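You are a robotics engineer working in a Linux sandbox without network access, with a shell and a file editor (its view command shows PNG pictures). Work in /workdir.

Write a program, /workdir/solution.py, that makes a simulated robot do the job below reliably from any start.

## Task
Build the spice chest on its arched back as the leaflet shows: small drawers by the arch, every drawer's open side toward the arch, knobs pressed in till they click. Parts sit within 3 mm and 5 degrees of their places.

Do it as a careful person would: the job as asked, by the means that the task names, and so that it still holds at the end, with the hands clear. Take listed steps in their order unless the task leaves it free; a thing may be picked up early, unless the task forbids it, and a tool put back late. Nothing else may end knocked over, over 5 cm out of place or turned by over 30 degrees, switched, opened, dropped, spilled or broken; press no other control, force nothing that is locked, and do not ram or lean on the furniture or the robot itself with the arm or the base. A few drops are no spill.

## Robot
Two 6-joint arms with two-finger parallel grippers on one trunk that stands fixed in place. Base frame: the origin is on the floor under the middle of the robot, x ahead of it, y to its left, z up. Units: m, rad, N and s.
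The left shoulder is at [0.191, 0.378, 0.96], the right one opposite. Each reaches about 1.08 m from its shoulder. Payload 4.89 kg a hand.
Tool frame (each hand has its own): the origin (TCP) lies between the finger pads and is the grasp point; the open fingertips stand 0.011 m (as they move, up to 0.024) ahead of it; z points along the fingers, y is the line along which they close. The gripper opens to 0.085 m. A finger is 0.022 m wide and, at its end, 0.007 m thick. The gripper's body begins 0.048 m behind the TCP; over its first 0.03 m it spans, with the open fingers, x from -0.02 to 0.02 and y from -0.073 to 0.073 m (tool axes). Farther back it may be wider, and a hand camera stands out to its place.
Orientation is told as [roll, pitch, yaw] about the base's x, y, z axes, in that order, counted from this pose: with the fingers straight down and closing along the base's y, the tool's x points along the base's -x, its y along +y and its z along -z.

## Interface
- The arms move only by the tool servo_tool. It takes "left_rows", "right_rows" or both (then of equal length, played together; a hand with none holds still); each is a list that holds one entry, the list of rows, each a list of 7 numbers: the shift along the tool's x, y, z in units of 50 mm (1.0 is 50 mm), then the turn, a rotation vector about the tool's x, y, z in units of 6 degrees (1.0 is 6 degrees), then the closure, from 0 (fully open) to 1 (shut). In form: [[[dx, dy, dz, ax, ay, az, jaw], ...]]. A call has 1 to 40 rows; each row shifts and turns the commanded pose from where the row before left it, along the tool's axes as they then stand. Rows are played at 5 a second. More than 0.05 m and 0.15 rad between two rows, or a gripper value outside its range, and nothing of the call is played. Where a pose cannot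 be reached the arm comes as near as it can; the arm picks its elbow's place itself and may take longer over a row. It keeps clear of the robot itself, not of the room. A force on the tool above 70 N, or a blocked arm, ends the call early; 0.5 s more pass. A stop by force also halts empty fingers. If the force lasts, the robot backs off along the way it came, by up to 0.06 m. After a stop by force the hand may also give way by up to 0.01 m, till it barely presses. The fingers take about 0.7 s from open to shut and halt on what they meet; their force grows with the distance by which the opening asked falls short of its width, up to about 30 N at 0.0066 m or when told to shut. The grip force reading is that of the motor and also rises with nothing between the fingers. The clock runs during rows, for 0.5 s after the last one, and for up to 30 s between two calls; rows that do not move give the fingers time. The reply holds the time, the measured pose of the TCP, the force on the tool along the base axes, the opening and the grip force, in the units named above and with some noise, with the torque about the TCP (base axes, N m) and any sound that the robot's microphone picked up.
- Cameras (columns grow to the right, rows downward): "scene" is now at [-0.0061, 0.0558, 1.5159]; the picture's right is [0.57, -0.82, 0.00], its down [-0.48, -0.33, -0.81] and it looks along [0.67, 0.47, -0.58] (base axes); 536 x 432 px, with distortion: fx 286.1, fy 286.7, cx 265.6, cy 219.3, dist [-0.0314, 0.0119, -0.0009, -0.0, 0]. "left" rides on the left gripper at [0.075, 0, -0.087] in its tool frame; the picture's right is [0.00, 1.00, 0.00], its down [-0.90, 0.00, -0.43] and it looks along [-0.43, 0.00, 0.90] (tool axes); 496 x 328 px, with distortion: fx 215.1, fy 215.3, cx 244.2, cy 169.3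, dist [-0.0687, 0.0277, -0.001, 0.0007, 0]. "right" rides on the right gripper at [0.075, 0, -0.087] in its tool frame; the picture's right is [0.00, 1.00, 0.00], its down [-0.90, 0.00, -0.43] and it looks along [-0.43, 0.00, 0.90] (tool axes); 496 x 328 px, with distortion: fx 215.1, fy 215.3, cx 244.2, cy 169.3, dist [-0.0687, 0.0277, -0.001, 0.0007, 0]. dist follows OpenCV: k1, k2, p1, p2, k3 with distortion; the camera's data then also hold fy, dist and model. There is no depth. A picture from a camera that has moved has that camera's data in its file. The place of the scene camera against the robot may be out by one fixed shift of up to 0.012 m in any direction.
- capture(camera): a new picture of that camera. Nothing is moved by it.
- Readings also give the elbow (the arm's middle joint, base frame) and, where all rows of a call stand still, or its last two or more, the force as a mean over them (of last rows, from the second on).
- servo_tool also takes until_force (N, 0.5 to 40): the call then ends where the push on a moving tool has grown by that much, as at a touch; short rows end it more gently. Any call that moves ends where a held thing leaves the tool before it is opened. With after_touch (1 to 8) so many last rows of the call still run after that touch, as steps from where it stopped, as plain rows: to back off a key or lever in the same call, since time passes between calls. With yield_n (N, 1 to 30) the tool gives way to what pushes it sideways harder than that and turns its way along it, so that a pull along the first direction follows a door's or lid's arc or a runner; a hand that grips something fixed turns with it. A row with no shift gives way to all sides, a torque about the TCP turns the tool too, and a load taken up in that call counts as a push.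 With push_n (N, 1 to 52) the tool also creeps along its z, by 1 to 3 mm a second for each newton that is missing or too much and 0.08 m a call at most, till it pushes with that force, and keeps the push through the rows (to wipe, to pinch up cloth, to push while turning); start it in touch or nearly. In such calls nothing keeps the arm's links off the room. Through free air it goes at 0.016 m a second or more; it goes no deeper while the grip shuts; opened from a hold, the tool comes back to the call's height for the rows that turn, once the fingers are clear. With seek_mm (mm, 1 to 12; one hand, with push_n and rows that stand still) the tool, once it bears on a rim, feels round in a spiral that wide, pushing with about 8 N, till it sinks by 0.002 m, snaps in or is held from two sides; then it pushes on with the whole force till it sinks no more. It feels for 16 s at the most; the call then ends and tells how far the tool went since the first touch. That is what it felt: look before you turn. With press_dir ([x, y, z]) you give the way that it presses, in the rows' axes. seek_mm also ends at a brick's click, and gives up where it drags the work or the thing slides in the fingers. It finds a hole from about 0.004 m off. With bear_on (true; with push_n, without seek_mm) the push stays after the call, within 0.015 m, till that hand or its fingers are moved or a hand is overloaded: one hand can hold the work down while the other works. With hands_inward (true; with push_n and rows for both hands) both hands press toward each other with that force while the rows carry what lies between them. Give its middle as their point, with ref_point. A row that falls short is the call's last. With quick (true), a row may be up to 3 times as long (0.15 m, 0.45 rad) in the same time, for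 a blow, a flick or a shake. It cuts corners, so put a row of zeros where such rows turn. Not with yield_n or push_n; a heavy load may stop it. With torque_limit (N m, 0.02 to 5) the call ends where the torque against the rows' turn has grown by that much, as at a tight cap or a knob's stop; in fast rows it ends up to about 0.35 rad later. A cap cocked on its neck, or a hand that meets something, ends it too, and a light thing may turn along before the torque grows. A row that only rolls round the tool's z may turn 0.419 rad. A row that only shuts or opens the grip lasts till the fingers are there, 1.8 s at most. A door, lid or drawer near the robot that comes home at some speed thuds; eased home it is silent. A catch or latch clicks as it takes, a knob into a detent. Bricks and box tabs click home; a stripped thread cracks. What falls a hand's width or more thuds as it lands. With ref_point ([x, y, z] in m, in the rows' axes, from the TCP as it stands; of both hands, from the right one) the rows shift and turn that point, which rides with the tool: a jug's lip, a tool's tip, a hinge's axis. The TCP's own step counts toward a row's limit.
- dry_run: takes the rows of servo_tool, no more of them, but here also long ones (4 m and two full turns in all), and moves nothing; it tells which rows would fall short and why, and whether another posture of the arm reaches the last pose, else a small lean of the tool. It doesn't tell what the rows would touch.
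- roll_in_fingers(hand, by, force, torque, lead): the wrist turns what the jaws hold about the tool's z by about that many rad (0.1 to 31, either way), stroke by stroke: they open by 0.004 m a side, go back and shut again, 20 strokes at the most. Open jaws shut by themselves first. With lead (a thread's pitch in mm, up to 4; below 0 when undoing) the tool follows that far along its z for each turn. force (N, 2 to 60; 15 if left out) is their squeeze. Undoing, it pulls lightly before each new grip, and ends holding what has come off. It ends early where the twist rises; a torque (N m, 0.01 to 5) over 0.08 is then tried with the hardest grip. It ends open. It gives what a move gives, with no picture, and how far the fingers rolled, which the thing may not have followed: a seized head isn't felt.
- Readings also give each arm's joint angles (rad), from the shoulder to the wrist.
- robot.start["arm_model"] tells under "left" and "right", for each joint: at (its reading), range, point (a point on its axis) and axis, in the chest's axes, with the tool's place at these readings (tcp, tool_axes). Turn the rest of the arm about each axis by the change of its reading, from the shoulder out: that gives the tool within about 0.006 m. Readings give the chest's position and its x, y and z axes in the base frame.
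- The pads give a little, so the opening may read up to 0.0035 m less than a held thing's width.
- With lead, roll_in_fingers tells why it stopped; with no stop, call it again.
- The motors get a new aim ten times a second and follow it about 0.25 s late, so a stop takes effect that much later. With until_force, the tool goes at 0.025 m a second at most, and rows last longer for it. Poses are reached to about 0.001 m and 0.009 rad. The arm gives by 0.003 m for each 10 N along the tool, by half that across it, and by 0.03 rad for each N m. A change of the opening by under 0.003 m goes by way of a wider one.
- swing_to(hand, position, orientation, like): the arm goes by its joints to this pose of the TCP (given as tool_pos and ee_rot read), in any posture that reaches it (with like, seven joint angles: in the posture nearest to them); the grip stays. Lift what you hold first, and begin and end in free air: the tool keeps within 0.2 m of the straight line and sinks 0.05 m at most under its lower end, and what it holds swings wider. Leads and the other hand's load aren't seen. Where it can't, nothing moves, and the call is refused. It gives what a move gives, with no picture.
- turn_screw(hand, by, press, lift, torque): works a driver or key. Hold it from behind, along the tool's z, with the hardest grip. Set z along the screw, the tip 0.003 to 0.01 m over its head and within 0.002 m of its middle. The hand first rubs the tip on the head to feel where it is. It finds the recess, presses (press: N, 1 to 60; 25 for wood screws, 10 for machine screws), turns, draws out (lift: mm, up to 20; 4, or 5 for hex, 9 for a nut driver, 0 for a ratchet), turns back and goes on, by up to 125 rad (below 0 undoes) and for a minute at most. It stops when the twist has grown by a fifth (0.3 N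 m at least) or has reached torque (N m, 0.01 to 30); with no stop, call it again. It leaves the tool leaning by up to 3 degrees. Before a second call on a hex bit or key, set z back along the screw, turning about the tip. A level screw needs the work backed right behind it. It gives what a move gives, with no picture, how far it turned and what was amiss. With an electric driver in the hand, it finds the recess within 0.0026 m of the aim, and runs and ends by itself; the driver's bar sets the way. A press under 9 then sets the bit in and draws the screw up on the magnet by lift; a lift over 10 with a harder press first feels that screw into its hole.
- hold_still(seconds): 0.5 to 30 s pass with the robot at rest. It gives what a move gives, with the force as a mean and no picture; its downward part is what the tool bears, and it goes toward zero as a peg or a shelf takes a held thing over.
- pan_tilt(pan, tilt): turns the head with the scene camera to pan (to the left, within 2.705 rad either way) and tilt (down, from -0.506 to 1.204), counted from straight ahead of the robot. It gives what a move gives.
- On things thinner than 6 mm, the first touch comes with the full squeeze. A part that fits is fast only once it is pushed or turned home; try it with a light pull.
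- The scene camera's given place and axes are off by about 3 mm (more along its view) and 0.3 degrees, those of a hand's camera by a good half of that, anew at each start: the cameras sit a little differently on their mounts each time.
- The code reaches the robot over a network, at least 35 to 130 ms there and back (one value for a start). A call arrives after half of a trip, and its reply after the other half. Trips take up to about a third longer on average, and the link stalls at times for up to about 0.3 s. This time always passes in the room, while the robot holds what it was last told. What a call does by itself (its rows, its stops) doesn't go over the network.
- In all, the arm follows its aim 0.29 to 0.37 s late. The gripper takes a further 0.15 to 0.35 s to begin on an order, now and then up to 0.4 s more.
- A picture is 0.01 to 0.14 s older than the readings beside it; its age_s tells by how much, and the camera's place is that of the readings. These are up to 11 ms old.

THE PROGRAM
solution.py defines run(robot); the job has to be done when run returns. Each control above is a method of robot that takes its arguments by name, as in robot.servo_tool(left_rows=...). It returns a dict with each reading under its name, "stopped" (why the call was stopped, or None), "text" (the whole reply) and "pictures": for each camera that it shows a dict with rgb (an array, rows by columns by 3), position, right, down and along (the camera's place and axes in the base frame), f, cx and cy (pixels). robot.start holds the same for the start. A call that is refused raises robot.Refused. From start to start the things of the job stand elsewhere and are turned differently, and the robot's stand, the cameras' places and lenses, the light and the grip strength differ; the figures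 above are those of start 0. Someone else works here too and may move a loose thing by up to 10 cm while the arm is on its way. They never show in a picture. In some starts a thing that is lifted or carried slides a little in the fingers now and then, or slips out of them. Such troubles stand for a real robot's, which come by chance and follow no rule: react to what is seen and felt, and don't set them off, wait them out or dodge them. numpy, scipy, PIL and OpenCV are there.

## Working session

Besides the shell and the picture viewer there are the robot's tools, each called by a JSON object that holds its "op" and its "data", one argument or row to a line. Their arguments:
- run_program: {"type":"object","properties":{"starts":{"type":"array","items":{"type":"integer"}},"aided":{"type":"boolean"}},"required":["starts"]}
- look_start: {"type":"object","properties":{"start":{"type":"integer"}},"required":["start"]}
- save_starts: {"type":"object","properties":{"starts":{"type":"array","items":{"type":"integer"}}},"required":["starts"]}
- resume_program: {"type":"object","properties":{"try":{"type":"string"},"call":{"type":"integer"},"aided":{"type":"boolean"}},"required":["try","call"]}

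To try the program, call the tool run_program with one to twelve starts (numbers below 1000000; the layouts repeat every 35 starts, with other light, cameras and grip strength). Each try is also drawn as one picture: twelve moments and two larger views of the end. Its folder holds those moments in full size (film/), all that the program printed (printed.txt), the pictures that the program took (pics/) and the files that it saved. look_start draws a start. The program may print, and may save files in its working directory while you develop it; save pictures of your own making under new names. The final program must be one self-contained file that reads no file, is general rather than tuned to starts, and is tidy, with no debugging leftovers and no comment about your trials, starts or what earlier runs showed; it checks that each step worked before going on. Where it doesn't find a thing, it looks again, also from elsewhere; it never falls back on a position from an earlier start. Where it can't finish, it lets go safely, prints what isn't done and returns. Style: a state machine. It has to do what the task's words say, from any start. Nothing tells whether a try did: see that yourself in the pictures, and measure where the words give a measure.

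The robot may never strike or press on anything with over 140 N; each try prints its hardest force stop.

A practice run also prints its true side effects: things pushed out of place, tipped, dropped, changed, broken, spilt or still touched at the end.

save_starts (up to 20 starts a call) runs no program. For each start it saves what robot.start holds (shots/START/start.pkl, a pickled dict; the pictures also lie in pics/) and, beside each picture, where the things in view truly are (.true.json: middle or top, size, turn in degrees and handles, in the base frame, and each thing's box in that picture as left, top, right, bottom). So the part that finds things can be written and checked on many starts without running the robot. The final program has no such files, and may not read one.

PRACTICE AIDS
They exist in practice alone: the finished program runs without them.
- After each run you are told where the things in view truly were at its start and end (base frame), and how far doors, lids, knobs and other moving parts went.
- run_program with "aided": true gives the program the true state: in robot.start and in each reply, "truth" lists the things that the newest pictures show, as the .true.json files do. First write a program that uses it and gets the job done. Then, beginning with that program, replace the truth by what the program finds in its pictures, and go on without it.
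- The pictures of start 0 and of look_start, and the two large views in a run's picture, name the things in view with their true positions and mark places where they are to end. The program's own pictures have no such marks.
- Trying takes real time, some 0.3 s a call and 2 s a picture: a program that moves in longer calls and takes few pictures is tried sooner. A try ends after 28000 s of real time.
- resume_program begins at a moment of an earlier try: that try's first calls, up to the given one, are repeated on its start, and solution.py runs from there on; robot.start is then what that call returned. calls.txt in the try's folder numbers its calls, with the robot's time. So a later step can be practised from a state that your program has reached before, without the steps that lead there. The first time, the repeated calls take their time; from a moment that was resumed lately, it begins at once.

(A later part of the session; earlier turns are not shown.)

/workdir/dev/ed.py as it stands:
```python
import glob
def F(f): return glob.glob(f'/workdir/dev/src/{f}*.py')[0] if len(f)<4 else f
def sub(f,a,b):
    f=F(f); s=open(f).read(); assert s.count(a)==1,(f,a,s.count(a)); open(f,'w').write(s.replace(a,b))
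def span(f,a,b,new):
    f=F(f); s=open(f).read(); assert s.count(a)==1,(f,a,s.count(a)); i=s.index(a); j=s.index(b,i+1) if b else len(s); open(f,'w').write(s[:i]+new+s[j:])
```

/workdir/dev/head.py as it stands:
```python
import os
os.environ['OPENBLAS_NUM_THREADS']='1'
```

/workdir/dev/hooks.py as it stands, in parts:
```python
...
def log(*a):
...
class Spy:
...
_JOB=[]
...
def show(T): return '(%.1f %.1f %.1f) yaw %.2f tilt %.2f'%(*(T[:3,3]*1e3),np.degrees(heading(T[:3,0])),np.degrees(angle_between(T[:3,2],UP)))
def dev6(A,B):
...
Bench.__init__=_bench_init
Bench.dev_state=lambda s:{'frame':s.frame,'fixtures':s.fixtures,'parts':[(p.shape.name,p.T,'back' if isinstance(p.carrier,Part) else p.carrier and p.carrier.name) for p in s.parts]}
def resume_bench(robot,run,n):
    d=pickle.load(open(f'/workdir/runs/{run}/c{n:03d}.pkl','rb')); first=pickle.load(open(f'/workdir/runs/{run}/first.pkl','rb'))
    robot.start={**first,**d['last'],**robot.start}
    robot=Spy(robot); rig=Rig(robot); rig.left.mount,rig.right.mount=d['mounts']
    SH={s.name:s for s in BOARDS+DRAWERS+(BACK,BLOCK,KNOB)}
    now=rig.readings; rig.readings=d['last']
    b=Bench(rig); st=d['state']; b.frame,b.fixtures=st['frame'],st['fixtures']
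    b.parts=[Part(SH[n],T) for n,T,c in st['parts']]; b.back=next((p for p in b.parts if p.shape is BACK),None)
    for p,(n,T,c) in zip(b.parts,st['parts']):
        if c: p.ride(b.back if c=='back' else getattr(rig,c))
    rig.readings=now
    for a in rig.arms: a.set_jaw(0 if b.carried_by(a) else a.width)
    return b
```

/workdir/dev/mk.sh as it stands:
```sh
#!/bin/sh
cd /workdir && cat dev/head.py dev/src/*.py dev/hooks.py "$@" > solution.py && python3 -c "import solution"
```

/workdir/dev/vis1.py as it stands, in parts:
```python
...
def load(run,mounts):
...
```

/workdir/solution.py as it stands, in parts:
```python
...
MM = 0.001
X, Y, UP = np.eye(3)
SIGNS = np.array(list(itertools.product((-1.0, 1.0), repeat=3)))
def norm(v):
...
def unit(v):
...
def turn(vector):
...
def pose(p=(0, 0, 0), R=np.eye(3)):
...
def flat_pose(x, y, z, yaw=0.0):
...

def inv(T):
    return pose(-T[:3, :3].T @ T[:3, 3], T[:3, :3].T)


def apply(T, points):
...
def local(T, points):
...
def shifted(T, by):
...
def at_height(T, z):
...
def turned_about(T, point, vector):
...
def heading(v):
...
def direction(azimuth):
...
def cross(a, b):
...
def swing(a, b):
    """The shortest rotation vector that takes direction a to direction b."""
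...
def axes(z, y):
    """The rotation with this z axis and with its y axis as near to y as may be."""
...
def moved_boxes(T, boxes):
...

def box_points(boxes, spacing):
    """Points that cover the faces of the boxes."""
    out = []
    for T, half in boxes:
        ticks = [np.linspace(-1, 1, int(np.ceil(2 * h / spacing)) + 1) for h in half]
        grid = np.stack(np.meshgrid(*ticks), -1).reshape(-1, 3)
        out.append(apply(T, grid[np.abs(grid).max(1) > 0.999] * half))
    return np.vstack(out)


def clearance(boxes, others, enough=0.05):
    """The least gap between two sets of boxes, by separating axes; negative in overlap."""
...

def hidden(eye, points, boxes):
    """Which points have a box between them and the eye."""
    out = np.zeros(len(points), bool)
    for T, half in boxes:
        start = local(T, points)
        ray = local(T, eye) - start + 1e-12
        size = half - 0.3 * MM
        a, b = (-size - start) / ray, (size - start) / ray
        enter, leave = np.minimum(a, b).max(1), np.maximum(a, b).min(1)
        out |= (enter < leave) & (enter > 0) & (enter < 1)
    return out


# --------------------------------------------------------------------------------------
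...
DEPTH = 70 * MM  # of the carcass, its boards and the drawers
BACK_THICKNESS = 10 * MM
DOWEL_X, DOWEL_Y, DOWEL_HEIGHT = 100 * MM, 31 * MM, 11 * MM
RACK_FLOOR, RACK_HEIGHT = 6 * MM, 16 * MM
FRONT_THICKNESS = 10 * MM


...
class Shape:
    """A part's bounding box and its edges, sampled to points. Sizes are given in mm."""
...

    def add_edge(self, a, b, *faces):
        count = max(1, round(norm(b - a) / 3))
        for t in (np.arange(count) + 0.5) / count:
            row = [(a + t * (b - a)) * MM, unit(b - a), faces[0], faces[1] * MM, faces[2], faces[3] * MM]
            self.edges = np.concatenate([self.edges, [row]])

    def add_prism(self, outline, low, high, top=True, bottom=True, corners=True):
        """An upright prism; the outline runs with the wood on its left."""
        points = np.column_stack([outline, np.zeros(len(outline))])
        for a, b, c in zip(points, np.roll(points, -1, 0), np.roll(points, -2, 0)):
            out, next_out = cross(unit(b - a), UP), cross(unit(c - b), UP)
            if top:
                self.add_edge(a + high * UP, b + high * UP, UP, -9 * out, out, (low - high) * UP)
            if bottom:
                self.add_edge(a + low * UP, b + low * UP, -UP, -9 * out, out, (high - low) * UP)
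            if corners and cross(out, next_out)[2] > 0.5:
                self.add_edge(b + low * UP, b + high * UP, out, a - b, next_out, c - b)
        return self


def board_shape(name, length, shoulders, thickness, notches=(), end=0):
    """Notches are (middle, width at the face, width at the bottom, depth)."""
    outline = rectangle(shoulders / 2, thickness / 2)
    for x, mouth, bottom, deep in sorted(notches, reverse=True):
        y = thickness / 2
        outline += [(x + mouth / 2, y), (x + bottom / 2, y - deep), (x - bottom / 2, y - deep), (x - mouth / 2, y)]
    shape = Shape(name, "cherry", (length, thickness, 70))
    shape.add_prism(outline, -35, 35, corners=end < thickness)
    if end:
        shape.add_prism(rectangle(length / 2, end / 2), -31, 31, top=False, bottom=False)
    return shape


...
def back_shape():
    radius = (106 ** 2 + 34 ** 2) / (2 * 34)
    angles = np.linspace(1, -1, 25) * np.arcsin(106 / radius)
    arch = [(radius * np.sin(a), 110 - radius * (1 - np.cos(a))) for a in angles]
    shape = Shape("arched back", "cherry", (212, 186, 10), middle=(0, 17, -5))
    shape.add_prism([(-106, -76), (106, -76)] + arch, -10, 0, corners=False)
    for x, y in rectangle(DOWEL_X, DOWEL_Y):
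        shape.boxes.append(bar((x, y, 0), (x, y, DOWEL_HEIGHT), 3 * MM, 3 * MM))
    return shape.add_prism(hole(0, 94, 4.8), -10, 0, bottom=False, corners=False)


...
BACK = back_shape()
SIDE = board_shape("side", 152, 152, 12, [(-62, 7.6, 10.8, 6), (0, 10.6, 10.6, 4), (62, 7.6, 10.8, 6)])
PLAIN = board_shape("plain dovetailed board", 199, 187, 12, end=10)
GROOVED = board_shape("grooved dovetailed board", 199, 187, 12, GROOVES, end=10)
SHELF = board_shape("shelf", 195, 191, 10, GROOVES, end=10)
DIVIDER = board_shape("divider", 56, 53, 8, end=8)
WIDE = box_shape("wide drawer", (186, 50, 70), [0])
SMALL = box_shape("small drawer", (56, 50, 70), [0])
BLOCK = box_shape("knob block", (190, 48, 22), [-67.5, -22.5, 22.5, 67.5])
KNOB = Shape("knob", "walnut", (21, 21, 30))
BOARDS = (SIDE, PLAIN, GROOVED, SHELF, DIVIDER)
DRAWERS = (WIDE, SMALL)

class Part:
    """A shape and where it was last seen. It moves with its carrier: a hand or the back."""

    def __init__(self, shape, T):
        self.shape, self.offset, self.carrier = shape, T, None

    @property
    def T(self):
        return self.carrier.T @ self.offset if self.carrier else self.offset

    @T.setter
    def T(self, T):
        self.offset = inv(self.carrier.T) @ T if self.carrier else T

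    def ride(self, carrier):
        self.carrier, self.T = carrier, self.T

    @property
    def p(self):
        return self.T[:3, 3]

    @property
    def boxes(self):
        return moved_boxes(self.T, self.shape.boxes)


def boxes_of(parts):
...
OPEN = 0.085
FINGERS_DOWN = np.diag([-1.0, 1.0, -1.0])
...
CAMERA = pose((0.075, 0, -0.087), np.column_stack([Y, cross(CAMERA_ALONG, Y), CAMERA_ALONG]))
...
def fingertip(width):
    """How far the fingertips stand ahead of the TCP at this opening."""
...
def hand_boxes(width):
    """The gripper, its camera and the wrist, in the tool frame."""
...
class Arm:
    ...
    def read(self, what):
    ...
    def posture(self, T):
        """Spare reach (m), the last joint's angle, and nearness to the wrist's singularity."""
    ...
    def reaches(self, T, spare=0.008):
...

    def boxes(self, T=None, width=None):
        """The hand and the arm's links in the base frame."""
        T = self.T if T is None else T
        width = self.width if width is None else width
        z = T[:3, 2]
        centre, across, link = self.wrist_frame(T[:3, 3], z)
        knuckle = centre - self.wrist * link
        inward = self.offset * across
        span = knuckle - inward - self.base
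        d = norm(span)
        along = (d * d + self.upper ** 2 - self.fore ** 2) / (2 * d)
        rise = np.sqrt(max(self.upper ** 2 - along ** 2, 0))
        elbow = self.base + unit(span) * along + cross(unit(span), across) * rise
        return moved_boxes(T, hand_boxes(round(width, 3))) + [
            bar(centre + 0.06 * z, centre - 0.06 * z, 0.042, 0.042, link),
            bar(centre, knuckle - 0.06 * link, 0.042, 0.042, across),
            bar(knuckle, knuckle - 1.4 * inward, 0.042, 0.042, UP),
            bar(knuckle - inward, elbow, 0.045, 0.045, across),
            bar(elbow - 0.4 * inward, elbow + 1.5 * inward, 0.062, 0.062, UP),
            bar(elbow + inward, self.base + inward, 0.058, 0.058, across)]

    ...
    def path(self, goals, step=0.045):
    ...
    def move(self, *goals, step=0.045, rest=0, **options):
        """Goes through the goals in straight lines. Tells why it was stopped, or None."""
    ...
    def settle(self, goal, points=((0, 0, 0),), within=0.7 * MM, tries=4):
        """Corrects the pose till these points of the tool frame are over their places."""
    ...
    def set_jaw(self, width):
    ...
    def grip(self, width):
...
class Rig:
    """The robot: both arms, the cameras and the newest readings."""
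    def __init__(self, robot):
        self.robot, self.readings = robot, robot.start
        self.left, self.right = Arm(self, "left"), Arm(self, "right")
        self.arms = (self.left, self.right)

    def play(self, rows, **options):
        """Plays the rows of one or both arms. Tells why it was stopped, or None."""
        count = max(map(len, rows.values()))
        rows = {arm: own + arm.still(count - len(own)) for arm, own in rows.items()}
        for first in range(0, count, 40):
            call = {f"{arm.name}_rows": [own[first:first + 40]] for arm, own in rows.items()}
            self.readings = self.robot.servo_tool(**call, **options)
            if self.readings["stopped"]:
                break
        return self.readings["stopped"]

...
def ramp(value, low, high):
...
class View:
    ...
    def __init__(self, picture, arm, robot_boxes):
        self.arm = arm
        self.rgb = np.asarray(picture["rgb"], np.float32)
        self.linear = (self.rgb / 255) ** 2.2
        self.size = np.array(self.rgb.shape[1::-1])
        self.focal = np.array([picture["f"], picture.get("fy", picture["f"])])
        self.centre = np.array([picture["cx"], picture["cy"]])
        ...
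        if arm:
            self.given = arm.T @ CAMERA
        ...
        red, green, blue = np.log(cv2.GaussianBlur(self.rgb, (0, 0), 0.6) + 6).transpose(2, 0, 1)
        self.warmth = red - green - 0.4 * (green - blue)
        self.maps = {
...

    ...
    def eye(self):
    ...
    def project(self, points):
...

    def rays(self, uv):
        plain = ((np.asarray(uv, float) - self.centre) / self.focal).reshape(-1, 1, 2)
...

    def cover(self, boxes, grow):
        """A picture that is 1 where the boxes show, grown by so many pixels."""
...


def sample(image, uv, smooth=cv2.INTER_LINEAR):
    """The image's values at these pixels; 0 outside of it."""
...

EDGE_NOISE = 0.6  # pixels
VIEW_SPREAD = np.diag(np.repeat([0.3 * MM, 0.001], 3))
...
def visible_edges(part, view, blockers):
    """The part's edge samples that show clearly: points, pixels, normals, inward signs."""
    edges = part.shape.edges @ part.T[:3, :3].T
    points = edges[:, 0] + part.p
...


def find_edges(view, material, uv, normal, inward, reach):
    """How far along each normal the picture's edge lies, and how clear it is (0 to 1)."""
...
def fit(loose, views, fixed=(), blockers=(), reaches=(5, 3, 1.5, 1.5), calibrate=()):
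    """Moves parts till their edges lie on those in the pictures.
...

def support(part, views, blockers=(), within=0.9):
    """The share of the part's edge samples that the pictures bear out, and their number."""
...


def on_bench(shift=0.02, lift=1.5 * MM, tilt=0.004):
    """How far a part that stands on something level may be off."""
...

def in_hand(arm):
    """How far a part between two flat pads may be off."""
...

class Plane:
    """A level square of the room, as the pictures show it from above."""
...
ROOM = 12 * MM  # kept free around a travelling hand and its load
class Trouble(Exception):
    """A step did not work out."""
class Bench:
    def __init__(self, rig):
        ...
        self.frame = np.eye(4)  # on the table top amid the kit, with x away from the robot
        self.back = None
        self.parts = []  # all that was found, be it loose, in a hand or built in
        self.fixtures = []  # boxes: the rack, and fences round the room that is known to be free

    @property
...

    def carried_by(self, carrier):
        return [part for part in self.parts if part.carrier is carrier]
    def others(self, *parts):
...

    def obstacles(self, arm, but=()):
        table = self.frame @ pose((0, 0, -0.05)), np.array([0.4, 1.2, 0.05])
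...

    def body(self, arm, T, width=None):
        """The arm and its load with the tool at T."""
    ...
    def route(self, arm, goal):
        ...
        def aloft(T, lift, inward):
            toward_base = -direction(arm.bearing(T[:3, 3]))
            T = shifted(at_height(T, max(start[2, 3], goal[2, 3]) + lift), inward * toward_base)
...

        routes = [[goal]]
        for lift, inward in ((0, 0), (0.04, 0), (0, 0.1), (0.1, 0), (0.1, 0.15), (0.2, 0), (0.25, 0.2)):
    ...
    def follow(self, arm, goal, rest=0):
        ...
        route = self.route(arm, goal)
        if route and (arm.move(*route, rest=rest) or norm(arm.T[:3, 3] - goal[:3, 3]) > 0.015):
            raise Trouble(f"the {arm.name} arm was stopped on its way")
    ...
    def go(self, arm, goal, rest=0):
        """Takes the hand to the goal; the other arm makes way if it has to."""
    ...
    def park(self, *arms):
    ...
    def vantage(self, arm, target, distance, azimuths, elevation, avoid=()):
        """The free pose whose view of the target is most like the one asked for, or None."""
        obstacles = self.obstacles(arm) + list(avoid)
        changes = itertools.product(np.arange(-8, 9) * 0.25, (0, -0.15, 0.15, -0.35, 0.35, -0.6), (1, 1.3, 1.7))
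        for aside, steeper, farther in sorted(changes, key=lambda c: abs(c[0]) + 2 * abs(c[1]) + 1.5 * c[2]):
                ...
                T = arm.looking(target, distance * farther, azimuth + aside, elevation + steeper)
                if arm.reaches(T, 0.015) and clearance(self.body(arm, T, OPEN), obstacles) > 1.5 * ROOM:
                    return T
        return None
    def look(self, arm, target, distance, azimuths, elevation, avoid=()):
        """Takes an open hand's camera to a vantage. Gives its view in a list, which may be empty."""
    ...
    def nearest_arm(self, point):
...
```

View /workdir/v/a.png

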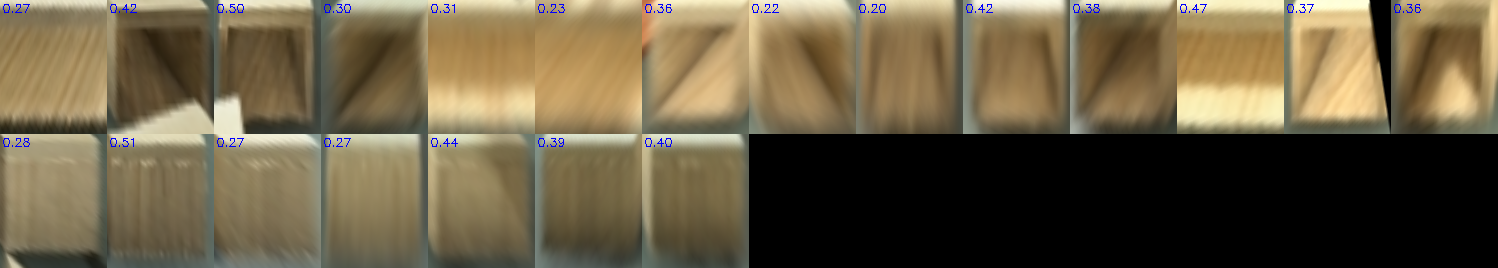

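```bash
cd /workdir && python3 - <<'E'
exec(open('dev/ed.py').read())
span('10','def hidden(',None,'''def hidden(eye, points, boxes):
    """Which points have a box between them and the eye."""
    if not boxes:
        return np.zeros(len(points), bool)
    T, half = map(np.array, zip(*boxes))
    start = T[:, :3, :3].transpose(0, 2, 1) @ (np.transpose(points) - T[:, :3, 3:])
    ray = T[:, :3, :3].transpose(0, 2, 1) @ (eye[:, None] - T[:, :3, 3:]) - start + 1e-12
    middle, within = -start / ray, (half[..., None] - 0.3 * MM) / np.abs(ray)
    enter, leave = (middle - within).max(1), (middle + within).min(1)
    return ((enter < leave) & (enter > 0) & (enter < 1)).any(0)


''')
sub('10','def box_points(','''def corners(boxes):
    return np.vstack([apply(T, SIGNS * half) for T, half in boxes])


def box_points(''')
sub('10','def inv(T):','''def spun(T, angle):
    return T @ flat_pose(0, 0, 0, angle)


def inv(T):''')
sub('20','BACK_THICKNESS = 10 * MM','BACK_THICKNESS = 9 * MM')
sub('20','31 * MM, 11 * MM','31 * MM, 12 * MM')
sub('20','FRONT_THICKNESS = 10 * MM\n','STEM_LENGTH, KNOB_HEAD = 10 * MM, 9 * MM  # the head\'s middle lies so far above the knob\'s\n')
sub('20','+ arch, -10, 0,','+ arch, -9, 0,')
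sub('20','4.8), -10, 0,','4.8), -9, 0,')
sub('20','(212, 186, 10), middle=(0, 17, -5))','(212, 186, 9), middle=(0, 17, -4.5))')
sub('20','''    def add_edge(self''','''    def edges_from(self, eye):
        return self.edges

    def add_edge(self''')
s=open(F('20')).read().replace('corners=','uprights=').replace('if corners and','if uprights and'); open(F('20'),'w').write(s)
sub('20','def board_shape(','''class Turned(Shape):
    """A part turned on a lathe; its edges are its outline as it shows from the eye."""

    def __init__(self, name, material, profile):
        z, radius = np.array(profile, float).T
        super().__init__(name, material, (2 * radius.max(), 2 * radius.max(), np.ptp(z)))
        self.z = np.linspace(z[0], z[-1], 61) * MM
        self.radius = np.interp(self.z, z * MM, radius * MM)

    def edges_from(self, eye):
        sight = unit(eye)
        aside = unit(cross(UP, sight) + 1e-9)
        upward, onward = cross(sight, aside), cross(UP, aside)
        sine, cosine = upward[2], np.copysign(max(abs(sight[2]), 0.07), sight[2])
        middle, extent = self.z * sine, self.radius * abs(cosine)
        low, high = (middle - extent).min(), (middle + extent).max()
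        levels = low + (high - low) * (1 - np.cos(np.linspace(0.08, np.pi - 0.08, 22))) / 2
        offsets = (levels[:, None] - middle) / cosine
        widths = np.sqrt(np.maximum(self.radius ** 2 - offsets ** 2, 0))
        widest = np.arange(len(levels)), widths.argmax(1)
        spine = np.outer(self.z[widest[1]], UP) + np.outer(offsets[widest], onward)
        flank = np.outer(widths[widest], aside)
        points = np.vstack([spine + flank, (spine - flank)[::-1]])
        inward = unit(np.cross(sight, np.roll(points, -1, 0) - np.roll(points, 1, 0)))
        front = np.broadcast_to(sight, points.shape)
        return np.stack([points, np.cross(inward, sight), front, 9 * MM * inward, -front, 9 * MM * inward], 1)


def board_shape(''')
sub('20','KNOB = Shape("knob", "walnut", (21, 21, 30))','''KNOB = Turned("knob", "walnut", [(-15, 4.2), (-14, 4.5), (-5.2, 4.5), (-5, 7.5), (-1.5, 5.2), (2, 5.2),
                                 (5.5, 9.8), (9, 10.2), (12, 9.8), (13.5, 8), (15, 3)])''')
sub('20','''

class Part:''','''
Place = namedtuple("Place", "shape x y z spins entry")  # entry: how far above home it engages
QUARTER = np.pi / 2
DRAWER_PLACES = [Place(SMALL, x * 65.33 * MM, 30.5 * MM, DEPTH / 2, (0,), DEPTH) for x in (-1, 1, 0)]
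DRAWER_PLACES.append(Place(WIDE, 0, -30.5 * MM, DEPTH / 2, (0,), DEPTH))
LEAFLET = [Place(SIDE, DOWEL_X, 0, DEPTH / 2, (QUARTER,), DOWEL_HEIGHT),
           Place(SIDE, -DOWEL_X, 0, DEPTH / 2, (-QUARTER,), DOWEL_HEIGHT),
           Place(PLAIN, 0, -62 * MM, DEPTH / 2, (0, np.pi), DEPTH),
           Place(GROOVED, 0, 62 * MM, DEPTH / 2, (np.pi,), DEPTH),
           Place(SHELF, 0, 0, DEPTH / 2, (0,), DEPTH),
           *(Place(DIVIDER, x * 32.67 * MM, 30.5 * MM, DEPTH / 2, (QUARTER, -QUARTER), DEPTH) for x in (-1, 1)),
           *DRAWER_PLACES,
           *(Place(KNOB, drawer.x, drawer.y, DEPTH + KNOB.half[2] - STEM_LENGTH,
                   tuple(np.arange(16) * np.pi / 8), STEM_LENGTH) for drawer in DRAWER_PLACES)]
KIT = Counter([BACK, BLOCK] + [place.shape for place in LEAFLET])


class Part:''')
sub('30','''        self.robot, self.readings = robot, robot.start
''','''        self.robot, self.readings = robot, robot.start
        self.heard = ""
''')
sub('30','''            if self.readings["stopped"]:
''','''            self.heard += str(self.readings.get("heard", ""))
            if self.readings["stopped"]:
''')
sub('40','''            "pine":''','''            "walnut": ramp(warmth, 0.03, 0.13) * ramp(-red, -5.4, -5.15),
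            "pine":''')
s=open(F('40')).read().replace('self.warmth','warmth'); open(F('40'),'w').write(s)
span('40','    def rays(','    def cover','')
sub('50','edges = part.shape.edges @ part.T','edges = part.shape.edges_from(local(part.T, view.eye)) @ part.T')
sub('50','EDGE_NOISE = 0.6','EDGE_NOISE = 1.0')
span('50','def support(','def on_bench','''class Support(namedtuple("Support", "share count")):
    """The share of a part's visible edge samples that the pictures bear out, and their number."""

    @property
    def score(self):
        return (self.share - 0.45) * self.count


def support(part, views, blockers=()):
    hits = []
    for view in views:
        points, uv, normal, inward = visible_edges(part, view, list(blockers) + part.boxes)
        if len(points):
            offset, clear = find_edges(view, part.shape.material, uv, normal, inward, 1.5)
            hits += list(ramp(clear, 0, 0.5) * ramp(-np.abs(offset), -1.5, -0.5))
    return Support(float(sum(hits) / (len(hits) + 3)), len(hits))


''')
span('50','class Plane:',None,'')
sub('60','''    def carried_by(self''','''    @property
    def missing(self):
        return KIT - Counter(part.shape for part in self.parts)

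    @property
    def built(self):
        return self.carried_by(self.back) if self.back else []

    def loose(self, *shapes):
        return [part for part in self.carried_by(None) if part.shape in shapes]

    def carried_by(self''')
sub('60','''        self.back = None
''','')
sub('60','''        self.fixtures = []  # boxes: the rack, and fences round the room that is known to be free
''','''        self.rack = []  # its box, once it is known
        self.outline = np.zeros((0, 3))  # points that are known to lie over the table
        self.unseen = []  # boxes over what has not been looked at yet

    @property
    def back(self):
        return next((part for part in self.parts if part.shape is BACK), None)
''')
span('60','    def obstacles(','    def body','''    def add(self, part):
        self.parts.append(part)
        self.outline = np.vstack([self.outline, corners(part.boxes[:1])])

    def on_table(self, points, margin):
        hull = cv2.convexHull(self.outline[:, :2].astype(np.float32))
        return all(cv2.pointPolygonTest(hull, (float(x), float(y)), True) > margin for x, y, _ in points)

    def surroundings(self):
        """The table, the rack, and fences behind and beside the kit, where other things stand."""
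        points = local(self.frame, np.vstack([self.outline, self.frame[:3, 3]]))
        low, high = points.min(0), points.max(0)
        fences = [(pose((0.1, 0, -0.05)), np.array([0.33, 1.2, 0.05])),
                  (pose((high[0] + 0.185, 0, 0)), np.array([0.1, 1.2, 0.3])),
                  (pose((0, max(high[1], 0.35) + 0.35, 0)), np.array([1, 0.1, 1]))]
        return moved_boxes(self.frame, fences) + self.rack + self.unseen

    def obstacles(self, arm, but=()):
        return self.surroundings() + self.others(*self.carried_by(arm), *but)

''')
sub('60','''                if arm.reaches(T, 0.015) and clearance(self.body(arm, T, OPEN), obstacles) > 1.5 * ROOM:
''','''                if (arm.reaches(T, 0.015) and not hidden((T @ CAMERA)[:3, 3], [target], blockers)[0]
                        and clearance(self.body(arm, T, OPEN), obstacles) > 1.5 * ROOM):
''')
sub('60','''        obstacles = self.obstacles(arm) + list(avoid)
''','''        obstacles, blockers = self.obstacles(arm) + list(avoid), self.others() + list(avoid)
''')
sub('60','''        if route and (arm.move(*route, rest=rest)''','''        step = 0.03 if self.carried_by(arm) else 0.045
        if route and (arm.move(*route, step=step, rest=rest)''')
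sub('dev/hooks.py',"'fixtures':s.fixtures","'fixtures':(s.rack,s.outline,s.unseen)")
for f in('dev/hooks.py','dev/off.py'):
    sub(f,"b.frame,b.fixtures=st['frame'],st['fixtures']","b.frame=st['frame']\n    if isinstance(st['fixtures'],tuple): b.rack,b.outline,b.unseen=st['fixtures']")
    sub(f,"; b.back=next((p for p in b.parts if p.shape is BACK),None)","")
sub('20','''        self.shape, self.offset, self.carrier = shape, T, None
''','''        self.shape, self.offset, self.carrier = shape, T, None
        self.certainty = 0.0  # of a drawer: the evidence that its open side is toward +y
''')
E
cat > dev/src/70_finding.py <<'E'
# --------------------------------------------------------------------------------------
# Finding the parts.
# --------------------------------------------------------------------------------------

FAMILIES = ((BACK,), (PLAIN, GROOVED, SHELF), (SIDE,), (DIVIDER,), (WIDE,), (SMALL,), (BLOCK,), (KNOB,))
LOOK_ALIKE = {SIDE: (0, np.pi), GROOVED: (0, np.pi), SHELF: (0, np.pi), SMALL: (0, QUARTER)}
LYING_KNOB = pose((0, 0, 8 * MM), turn(X * np.radians(76)))  # with its stem toward +y
FOUND, LOST = 0.6, 0.4  # shares of support


class Plane:
    """A level square of the room, as the pictures show it from above."""

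    def __init__(self, centre, radius, z, cell=2 * MM):
        ticks = np.arange(-radius, radius, cell, dtype=np.float32)
        x, y = np.meshgrid(float(centre[0]) + ticks, float(centre[1]) + ticks)
        self.points, self.cell, self.z = np.stack([x, y, np.full_like(x, z)], -1), cell, z

    def seen(self, view):
        """Each cell's pixel, and how much this picture counts there."""
        uv = view.project(self.points).astype(np.float32)
        return uv, (sample(view.free, uv) > 0.99) / norm(self.points - view.eye).astype(np.float32) ** 2

    def vacant(self, boxes):
        """1 where none of the boxes stands at this height."""
        mask = np.ones(self.points.shape[:2], np.uint8)
        for points in (corners([box]) for box in boxes):
            if points[:, 2].max() > self.z - 8 * MM:
                cells = (points[:, :2] - self.points[0, 0, :2]) / self.cell
                cv2.fillConvexPoly(mask, cv2.convexHull(cells.round().astype(np.int32)), 0)
        return mask


def match_outline(shape, views, centre, radius, z, count, taken):
    """The likeliest poses of an upright part whose frame is at height z, by its upper rim."""
    edges = shape.edges[shape.edges[:, 2, 2] > 0.9]
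    rim, outward = edges[:, 0], edges[:, 4]
    extent = norm(rim[:, :2]).max()
    plane = Plane(centre, radius + extent + 0.01, z + rim[0, 2])
    angles = np.arange(8, dtype=np.float32) * np.float32(np.pi / 8)
    edge, wood, seen = 0, 0, 0.2
    for view in views:
        uv, weight = plane.seen(view)
        image = cv2.GaussianBlur(np.log(sample(view.rgb, uv) + 20), (0, 0), 0.6)
        gx, gy = cv2.Sobel(image, -1, 1, 0), cv2.Sobel(image, -1, 0, 1)
        straight, slanted = (gx * gx - gy * gy).sum(2), 2 * (gx * gy).sum(2)
        lines = (np.sqrt(np.maximum(straight * np.cos(2 * a) + slanted * np.sin(2 * a), 0)) for a in angles)
        edge = edge + np.stack([cv2.dilate(ramp(line, 0.3, 1.2), np.ones((2, 2))) for line in lines]) * weight
        wood, seen = wood + sample(view.maps[shape.material], uv) * weight, seen + weight
    edge, wood = (edge / seen).reshape(8, -1), wood / seen * plane.vacant(taken)
    near = norm(plane.points[..., :2] - centre[:2]) < radius
    start, wood = np.flatnonzero((cv2.dilate(wood, np.ones((7, 7))) > 0.5) & near), wood.ravel()
    order = np.argsort(np.arange(len(rim)) * 0.618 % 1)[:72]
    found = []
    for yaw in np.arange(0, 2 * np.pi if shape is BACK else np.pi, min(0.1, 4 * MM / extent)):
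        points, normals = rim @ turn(UP * yaw).T, outward @ turn(UP * yaw).T
        on, inside = (np.round(p[:, :2] / plane.cell).astype(int) @ (1, len(near))
                      for p in (points, points - 4 * MM * normals))
        bins = np.round(np.arctan2(normals[:, 1], normals[:, 0]) / angles[1]).astype(int) % 8
        cells, score = start, np.zeros(len(start))
        for batch, keep in zip(np.split(order, (14, 30)), (1500, 300, 25)):
            score = score + sum(edge[bins[i], cells + on[i]] * wood[cells + inside[i]] for i in batch)
            best = np.argsort(-score)[:keep]
            cells, score = cells[best], score[best]
        found += [(s / len(order), cell, yaw) for s, cell in zip(score, cells)]
    poses = []
    for score, cell, yaw in sorted(found, reverse=True):
        x, y, _ = plane.points.reshape(-1, 3)[cell]
        if score < 0.2 or len(poses) == count:
            break
        if all(norm(T[:2, 3] - (x, y)) > 0.02 for T in poses):
            poses.append(flat_pose(x, y, z, yaw))
    return poses


def match_heads(views, centre, radius, z, count, taken):
    """Round walnut patches at height z: each one's middle, and the way that it tails off."""
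    plane = Plane(centre, radius, z)
    wood, seen = 0, 0.2
    for view in views:
        uv, weight = plane.seen(view)
        wood, seen = wood + sample(view.maps["walnut"], uv) * weight, seen + weight
    wood = (wood / seen) ** 2
    blob = (cv2.GaussianBlur(wood, (0, 0), 2.5) - cv2.GaussianBlur(wood, (0, 0), 8)) * plane.vacant(taken)
    peaks = np.argwhere((blob == cv2.dilate(blob, np.ones((11, 11)))) & (blob > 0.22))
    angles = np.arange(36) * np.pi / 18
    spokes = np.arange(6, 11)[:, None, None] * np.column_stack([np.cos(angles), np.sin(angles)])
    for row, column in sorted(peaks, key=lambda peak: -blob[tuple(peak)])[:count]:
        tail = sample(wood, spokes + (column, row)).sum(0)
        yield plane.points[row, column], angles[(tail + np.roll(tail, 1) + np.roll(tail, -1)).argmax()]


def guesses(bench, shape, views, centre, radius, count):
    """Poses in which a part of this shape may rest on the table, in the rack or in the block."""
    taken = bench.others()
    if shape is not KNOB:
        height = BACK_THICKNESS if shape is BACK else shape.half[2] + RACK_FLOOR * (shape in BOARDS)
        return match_outline(shape, views, centre, radius, bench.z + height, count, taken)
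    poses = []
    for rest in (pose((0, 0, 15 * MM)), pose((0, 0, 27 * MM)), LYING_KNOB, pose((0, 0, 15 * MM), turn(X * np.pi))):
        head = apply(rest, UP * KNOB_HEAD)
        for (x, y, _), tail in match_heads(views, centre, radius, bench.z + head[2], count, taken):
            poses.append(flat_pose(x, y, bench.z, tail - QUARTER) @ shifted(rest, -head * (1, 1, 0)))
    return poses


def closest(views, point, count=4):
    """The views that show this point best."""
    def cost(view):
        shown = sample(view.free, view.project(point + 0.03 * SIGNS)).mean()
        return norm(view.eye - point) / (shown + 0.05)

    return sorted(views, key=cost)[:count]


def look_alikes(shapes, T, views, blockers):
    """Each of these shapes in each way that it might be mistaken at T, fitted and rated."""
    for shape in shapes:
        for spin in LOOK_ALIKE.get(shape, (0,)):
            part = Part(shape, spun(T, spin))
            fit({part: on_bench()}, views, blockers=blockers, reaches=(3, 1.5))
            yield support(part, views, blockers), part


def identify(bench, views, centre, radius, families=FAMILIES):
    """Adds to the bench the missing parts that the views show near the centre."""
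    for family in families:
        shapes = [shape for shape in family if bench.missing[shape]]
        if not shapes:
            continue
        rated, blockers = [], bench.others() + bench.rack
        count = 2 + sum(bench.missing[shape] for shape in shapes)
        for T in guesses(bench, shapes[0], closest(views, centre), centre, radius, count):
            rough, near = Part(shapes[0], T), closest(views, T[:3, 3])
            fit({rough: on_bench()}, near, blockers=blockers, reaches=(5, 2.5))
            rated += look_alikes(shapes, rough.T, near, blockers)
        for seen, part in sorted(rated, key=lambda pair: -pair[0].score):
            if seen.share > FOUND and bench.missing[part.shape] and not overlaps(part, bench.parts):
                bench.add(part)
                orient(part, views, blockers)


def overlaps(part, parts):
    for other in parts:
        allowed = 12 * MM if {part.shape, other.shape} == {KNOB, BLOCK} else 6 * MM
        if clearance(part.boxes[:1], other.boxes[:1]) < -allowed:
            return True
    return False


def hollowness(drawer, side, view, blockers):
    """Evidence, from -1 to 1, that this long face is open: it darkens under the front's edge."""
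    half_x, half_y, _ = drawer.shape.half
    row = np.outer(np.linspace(-1, 1, 15), X * (half_x - 9 * MM)) + side * half_y * Y
    bands = [apply(drawer.T, row + UP * z) for z in (30 * MM, 18 * MM)]
    if unit(view.eye - bands[0][7]) @ drawer.T[:3, 1] * side < 0.3:
        return 0.0
    pixels = [view.project(band) for band in bands]
    shown = np.all([(sample(view.free, uv) > 0.99) & ~hidden(view.eye, band, blockers)
                    for uv, band in zip(pixels, bands)], 0)
    if shown.sum() < 4:
        return 0.0
    upper, lower = (np.log(sample(view.rgb, uv)[shown, 2] + 6) for uv in pixels)
    weight = ramp(norm(pixels[0] - pixels[1]).mean(), 4, 10)
    return weight * np.clip(np.median(upper - lower) / 0.12 - 1, -1, 1)


def orient(part, views, blockers):
    """Turns a drawer's frame so that its open side lies toward +y. Tells whether it did."""
    if part.shape not in DRAWERS:
        return False
    evidence = part.certainty + sum(side * hollowness(part, side, view, blockers)
                                    for view in views for side in (1, -1))
    part.T, part.certainty = spun(part.T, np.pi * (evidence < 0)), abs(evidence)
    return evidence < 0


def review(bench, views):
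    """Refits the loose parts that the views show, and forgets those that are gone."""
    for part in bench.loose(*BOARDS, *DRAWERS, BLOCK, KNOB):
        trial, blockers = Part(part.shape, part.T), bench.others(part) + bench.rack
        near = [view for view in closest(views, part.p) if norm(view.eye - part.p) < 0.42]
        if support(trial, near, blockers).count > 60:
            fit({trial: on_bench(3 * MM)}, near, blockers=blockers, reaches=(3, 1.5))
            if support(trial, near, blockers).share < LOST:
                bench.parts.remove(part)


def fit_chest(bench, views, loose=None, reaches=(6, 3, 1.5, 1.5)):
    """Fits the chest as far as it is built, and these parts with it. Gives its support."""
    back, loose = bench.back, loose or {}
    back.T = flat_pose(*back.p[:2], bench.z + BACK_THICKNESS, heading(back.T[:3, 0]))
    fixed = [part for part in bench.built if part not in loose]
    fit({**loose, back: on_bench(4 * MM, 0.3 * MM, 0.001)}, views, fixed, bench.others(back, *fixed, *loose), reaches)
    shares, counts = np.array([support(part, views, bench.others(part)) for part in [back] + fixed]).T
    return Support(shares @ counts / (counts.sum() + 1), counts.sum())


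E
cat > dev/src/80_grasps.py <<'E'
# --------------------------------------------------------------------------------------
# Choosing grasps, free spots and the place of work.
# --------------------------------------------------------------------------------------

Hold = namedtuple("Hold", "T width depth cost")  # T: the tool's pose in the part's frame
Move = namedtuple("Move", "part arm hold goal")  # goal: where the part is to go
SLACK = 18 * MM  # by which the fingers open wider than a part


def holds_about(pad, approach, closing, width, depth, tilts):
    """Holds with the pads' middles at `pad` and the hand leaning about the line of closing."""
    holds = []
    for tilt, sign in itertools.product({*tilts, *(-t for t in tilts)}, (1, -1)):
        z = turn(closing * tilt) @ approach
        T = pose(pad + z * (depth / 2 - fingertip(width)), axes(z, sign * closing))
        holds.append(Hold(T, width, depth, abs(tilt)))
    return holds


@functools.lru_cache(maxsize=None)
def building_holds(shape):
    """Holds from above, with which the part can go into its place."""
    if shape is KNOB:
        return [hold for a in np.arange(8) * np.pi / 8
                for hold in holds_about(UP * KNOB_HEAD, -UP, direction(a), 20.5 * MM, 14 * MM, np.arange(6) * 0.19)]
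    depth = 12 * MM if shape in DRAWERS else 28 * MM
    pad = UP * (DEPTH - depth) / 2
    return [hold for closing in ((Y, X) if shape is SMALL else (Y,))
            for hold in holds_about(pad, -UP, closing, 2 * shape.half @ closing, depth, np.arange(5) * 0.14)]


def opening(hold):
    return min(OPEN, hold.width + SLACK)


def backed_off(T, by):
    return T @ pose((0, 0, -by))


def release_height(shape, offset, width):
    """How far above home a part is let go: the fingers cannot follow a drawer into the chest."""
    if shape not in DRAWERS:
        return 0.0
    return DEPTH / 2 + 2 * MM - local(offset, corners(hand_boxes(round(width, 3))))[:, 2].min()


def place_poses(back_pose, place):
    return [back_pose @ flat_pose(place.x, place.y, place.z, spin) for spin in place.spins]


def usable(bench, arm, part, hold, T, rise=0.025):
    """Whether the hand can come and go with this hold on the part at T, and lift it by `rise`."""
    tool = T @ hold.T
    poses = [tool, backed_off(tool, hold.depth + 8 * MM), shifted(tool, UP * rise)]
    if not all(arm.reaches(at, 0.006) for at in poses):
        return False
    obstacles = bench.obstacles(arm, [part])
    return all(clearance(arm.boxes(at, width), obstacles, 0.01) > 1.5 * MM
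               for at, width in zip([tool] + poses, (hold.width, opening(hold), opening(hold), hold.width)))


def awkwardness(bench, arm, tool):
    """Grows with a stretched arm, a wound-up wrist, and a hand that juts toward the far side."""
    spare, spin, _ = arm.posture(tool)
    outward = tool[:3, :3].T @ bench.frame[:3, 0]
    return 4 * max(0, 0.03 - spare) + 0.3 * max(0, abs(spin) - 2.5) + 0.03 * (outward[0] + abs(outward[1]))


def plan_move(bench, part, T, goals, holds, place=None, arms=None):
    """The easiest way to take the part from T to one of the goals, or None."""
    options = [(hold.cost + awkwardness(bench, arm, T @ hold.T) + 0.1 * norm(arm.base - T[:3, 3]), arm, hold)
               for arm in arms or bench.rig.arms for hold in holds if arm.reaches(T @ hold.T, 0.006)]
    for _, arm, hold in sorted(options, key=lambda option: option[0]):
        if usable(bench, arm, part, hold, T):
            goal = best_goal(bench, arm, part, hold, goals, place)
            if goal is not None:
                return Move(part, arm, hold, goal)
    return None


def best_goal(bench, arm, part, hold, goals, place=None):
    """The easiest of the goals that the part can be brought to with this hold, or None."""
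    height = release_height(part.shape, inv(hold.T), hold.width) + MM if place else 0.0
    rise = place.entry + 0.016 - height if place else 0.025
    for goal in sorted(goals, key=lambda T: awkwardness(bench, arm, T @ hold.T)):
        if usable(bench, arm, part, hold, shifted(goal, UP * height), rise):
            return goal
    return None


def free_spots(bench, part, avoid=()):
    """Points of the table with room for the part and a hand, the handiest first."""
    taken = bench.others(part) + bench.rack + list(avoid)
    size = np.array([part.shape.half[1], part.shape.half[0], 0.1])
    arm = part.carrier if part.carrier in bench.rig.arms else bench.nearest_arm(part.p)
    spots = []
    for x, y in itertools.product(np.arange(-0.14, 0.2, 0.02), np.arange(-0.6, 0.5, 0.02)):
        T = bench.frame @ pose((x, y, 0))
        if bench.on_table(corners([(T, size)]), -0.02):
            room = clearance([(T, size)], taken, 0.07)
            if room > 0.02:
                spots.append((abs(norm(T[:3, 3] - arm.base) - 0.75) + 0.2 * norm(T[:3, 3] - part.p) - 5 * room, T))
    chosen = []
    for _, T in sorted(spots, key=lambda spot: spot[0]):
        if all(norm(T[:3, 3] - other[:3, 3]) > 0.05 for other in chosen):
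            chosen.append(T)
    return chosen[:6]


def resting_poses(shape, spot):
    """Ways to leave a part on a spot from which it is easy to take again."""
    if shape is KNOB:
        return [spun(spun(spot, yaw - QUARTER) @ LYING_KNOB, roll)
                for yaw in (0, 0.4, -0.4) for roll in np.arange(16) * np.pi / 8]
    yaws = np.arange(4) * QUARTER if shape is SMALL else (QUARTER, -QUARTER)
    return [spot @ flat_pose(0, 0, shape.half[2], yaw) for yaw in yaws]


def shortfall(bench, back_pose):
    """By how much the arms fall short of building at ease on a back that lies here."""
    worst = 0.0
    for place in LEAFLET:
        over = pose(apply(back_pose, (place.x, place.y, DEPTH + place.entry + 0.02)), FINGERS_DOWN)
        wanted = 0.025 if place.shape in BOARDS else -0.025
        for arm in {bench.nearest_arm(part.p) for part in bench.loose(place.shape)}:
            worst = max(worst, wanted - arm.posture(over)[0])
    return worst


def work_place(bench):
    """Where the back should lie to be within reach, its way there, and the parts in that way."""
    back = bench.back
    fixed = bench.rack + boxes_of(bench.loose(*BOARDS, BLOCK))
    movable = bench.loose(*DRAWERS, KNOB)
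    options = []
    for x, y in itertools.product(np.arange(-16, 4) * 0.015, np.arange(-10, 11) * 0.015):
        shift = bench.frame[:3, :3] @ (x, y, 0)
        way = [Part(BACK, shifted(back.T, shift * t)).boxes[0] for t in (1, 0.75, 0.5, 0.25)]
        if (bench.on_table(corners(way[:1]), -0.03)
                and clearance(way, fixed) > min(0.008, clearance(back.boxes, fixed) - MM)):
            in_the_way = [part for part in movable if clearance(way[:1], part.boxes) < 0.022
                          or clearance(way, part.boxes) < min(0.006, clearance(back.boxes, part.boxes) - MM)]
            cramped = max(0, 0.035 - clearance(way[:1], fixed))
            cost = 20 * (shortfall(bench, shifted(back.T, shift)) + cramped) + 0.4 * len(in_the_way) + norm(shift)
            options.append((cost + 0.1 * shift.any(), shifted(back.T, shift), way, in_the_way))
    return min(options, key=lambda option: option[0])[1:]


E
cat > dev/src/90_job.py <<'E'
# --------------------------------------------------------------------------------------
# The job, as a state machine: each state is a method that returns the next state.
# --------------------------------------------------------------------------------------

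USUAL_TABLE_HEIGHT = 0.74
SURVEY_POINTS = [(0, 0.25), (-0.03, -0.2), (-0.03, -0.4), (0.13, -0.28), (0, 0), (0.13, -0.45), (0.13, -0.1),
                 (-0.1, 0.25), (0.12, 0.25), (0, -0.58)]
PROBES = np.array([(0, 0), (0, 0.8), (0, -0.8), (0.9, 0), (-0.9, 0), (1, 1.5), (-1, -1.5), (-1, 1.5), (1, -1.5)]) * MM
TROUBLES_PER_PART, TROUBLES_IN_ALL = 7, 25


class Assembly:
    def __init__(self, robot):
        self.rig = Rig(robot)
        self.bench = Bench(self.rig)
        self.done = {}  # the part in each place that is finished
        self.move = None  # what is being moved, by which hand and where to
        self.seat = None  # the pose that it is to have in the chest's frame
        self.lost_at = None  # where a part was last known to be
        self.within_reach = False
        self.troubles = Counter()

    @property
    def place(self):
        return next((place for place in LEAFLET if place not in self.done), None)

    def run(self):
        state = self.locate
        while state:
            try:
                state = state()
            except (Trouble, self.rig.robot.Refused) as trouble:
                state = self.after(trouble, state)
        self.report()

    def after(self, trouble, state):
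        """The state that follows a step that did not work out."""
        print(f"{state.__name__}: {trouble}")
        self.troubles[self.place] += 1
        if state == self.withdraw:
            return None
        if state == self.give_up:
            return self.withdraw
        if self.troubles[self.place] > TROUBLES_PER_PART or sum(self.troubles.values()) > TROUBLES_IN_ALL:
            return self.give_up
        return self.recover if len(self.bench.outline) else self.locate

    def report(self):
        left = Counter(place.shape.name for place in LEAFLET if place not in self.done)
        if left:
            print("Not done: " + ", ".join(f"{count} x {name}" for name, count in left.items()))
        else:
            print("The spice chest is built.")

    # ---- Looking round ---------------------------------------------------------------

    def locate(self):
        """Finds the kit with the head's camera, then the back and the table's height."""
        bench, attempt = self.bench, sum(self.troubles.values())
        if attempt:
            self.rig.readings = self.rig.robot.pan_tilt(pan=(0, 0.7, -0.7)[(attempt - 1) % 3], tilt=0.7)
        scene = self.rig.view()
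        plane = Plane((0, 0), 1.1, USUAL_TABLE_HEIGHT + 0.02, 0.005)
        uv, weight = plane.seen(scene)
        cherry = cv2.GaussianBlur(sample(scene.maps["cherry"], uv) * (weight > 0), (0, 0), 30)
        if cherry.max() < 0.04:
            raise Trouble("the kit is not in sight")
        centre = plane.points.reshape(-1, 3)[cherry.argmax()].astype(float)
        bench.frame = flat_pose(*centre[:2], USUAL_TABLE_HEIGHT, heading(centre))
        bench.unseen = [(bench.frame, np.array([0.25, 1.0, 0.1]))]
        views = [scene]
        for arm, aside in zip(self.rig.arms, (0.0, -0.16)):
            target = apply(bench.frame, (0, aside, 0))
            views += bench.look(arm, target, 0.42, [arm.bearing(target)], 0.95, arm.other.boxes())
        for height in (0, -0.02, 0.02, -0.04, 0.04, -0.06, 0.06):
            bench.frame = at_height(bench.frame, USUAL_TABLE_HEIGHT + height)
            for T in guesses(bench, BACK, views, centre, 0.33, 2):
                back = Part(BACK, T)
                fit({back: on_bench(lift=0.01)}, views[1:], reaches=(8, 5, 3, 1.5), calibrate=self.rig.arms)
                if support(back, views[1:]).share > 0.7:
                    bench.add(back)
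                    return self.calibrate
                for arm in self.rig.arms:
                    arm.mount = np.eye(4)
        raise Trouble("the back is not in sight")

    def calibrate(self):
        """Looks at the back from many sides, to learn how the cameras sit on the hands."""
        bench, back = self.bench, self.bench.back
        views = []
        for arm in self.rig.arms:
            bearing = arm.bearing(back.p)
            nearer = back.p - direction(bearing) * max(0, norm(back.p - arm.base) - 0.83)
            for target, azimuth, elevation in ((nearer, -1.5, 1.3), (back.p, -0.7, 0.7), (back.p, 0.7, 0.7),
                                               (nearer, 1.5, 1.3)):
                views += bench.look(arm, target, 0.28, [bearing + azimuth], elevation)
            bench.park(arm)
            arm.mount = np.eye(4)
        fit({back: on_bench(lift=0.01, tilt=0.001)}, views, reaches=(8, 5, 3, 1.5, 1.5), calibrate=self.rig.arms)
        if support(back, views).share < FOUND:
            self.bench = Bench(self.rig)
            raise Trouble("the back did not keep still")
        bench.frame = flat_pose(*back.p[:2], back.p[2] - BACK_THICKNESS, heading(back.p))
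        return self.survey

    def survey(self):
        """Looks over the table, one stretch after another, till the parts needed now are found."""
        bench, views = self.bench, []
        needed = [BACK, *BOARDS, *DRAWERS] if bench.unseen else [BACK, self.place.shape]
        points = SURVEY_POINTS[3:] + SURVEY_POINTS[:3] if KNOB in needed else SURVEY_POINTS
        if self.lost_at is not None:
            points = [local(bench.frame, self.lost_at)[:2]] + points
        for x, y in points:
            target = apply(bench.frame, (x, y, 0.08 if bench.unseen else 0.03))
            arm = bench.nearest_arm(target)
            arm = arm.other if bench.carried_by(arm) else arm
            fresh = []
            for azimuth, elevation in ((-0.7, 0.9), (0, 1.25), (0.7, 0.9)):
                fresh += bench.look(arm, target, 0.26, [arm.bearing(target) + azimuth], elevation)
            views += fresh
            review(bench, fresh)
            identify(bench, views, target, 0.22)
            if not bench.rack:
                self.note_rack()
            if not any(bench.missing[shape] for shape in needed):
                break
        bench.unseen, self.lost_at = [], None
        if not bench.back or not bench.loose(self.place.shape):
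            raise Trouble(f"the {(self.place.shape if bench.back else BACK).name} is not to be found")
        return self.choose

    def note_rack(self):
        """The rack lies under the boards, and square to the table."""
        bench = self.bench
        boards = bench.loose(*BOARDS)
        if len(boards) < 4:
            return
        across = np.median([part.T[:3, 1] * np.sign(part.T[:3, 1] @ bench.frame[:3, 0]) for part in boards], 0)
        middle = np.median([part.p for part in boards], 0)
        frame = flat_pose(*middle[:2], bench.z, heading(across))
        depths = local(frame, [part.p for part in boards])[:, 0]
        frame = frame @ pose(X * (depths.min() + depths.max()) / 2)
        bench.rack = [(frame, np.array([max(0.14, np.ptp(depths) / 2 + 0.025), 0.08, RACK_HEIGHT]))]
        bench.outline = np.vstack([bench.outline, corners(bench.rack)])
        bench.frame = frame @ pose(Y * local(frame, bench.frame[:3, 3])[1])

    # ---- Deciding what comes next ----------------------------------------------------

    def choose(self):
        """Takes up the leaflet's next step."""
        bench, place = self.bench, self.place
        if place is None:
            return self.inspect
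        if bench.unseen or not bench.back or not bench.loose(place.shape) or self.lost_at is not None:
            return self.survey
        if not self.within_reach:
            return self.make_room
        parts = sorted(bench.loose(place.shape), key=lambda part: local(bench.frame, part.p)[0])
        holds, goals = building_holds(place.shape), place_poses(bench.back.T, place)
        for part in parts:
            self.move = plan_move(bench, part, part.T, goals, holds, place)
            if self.move:
                self.seat = inv(bench.back.T) @ self.move.goal
                return self.pick
        for part in parts:
            if self.plan_aside(part):
                return self.pick
        self.forget(parts[0])
        raise Trouble(f"there is no way to grip the {place.shape.name}")

    def plan_aside(self, part, avoid=()):
        """Plans to put the part on a free spot of the table. Tells whether there is a way."""
        self.seat = None
        for spot in free_spots(self.bench, part, avoid):
            self.move = plan_move(self.bench, part, part.T, resting_poses(part.shape, spot), building_holds(part.shape))
            if self.move:
                return True
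        return False

    def make_room(self):
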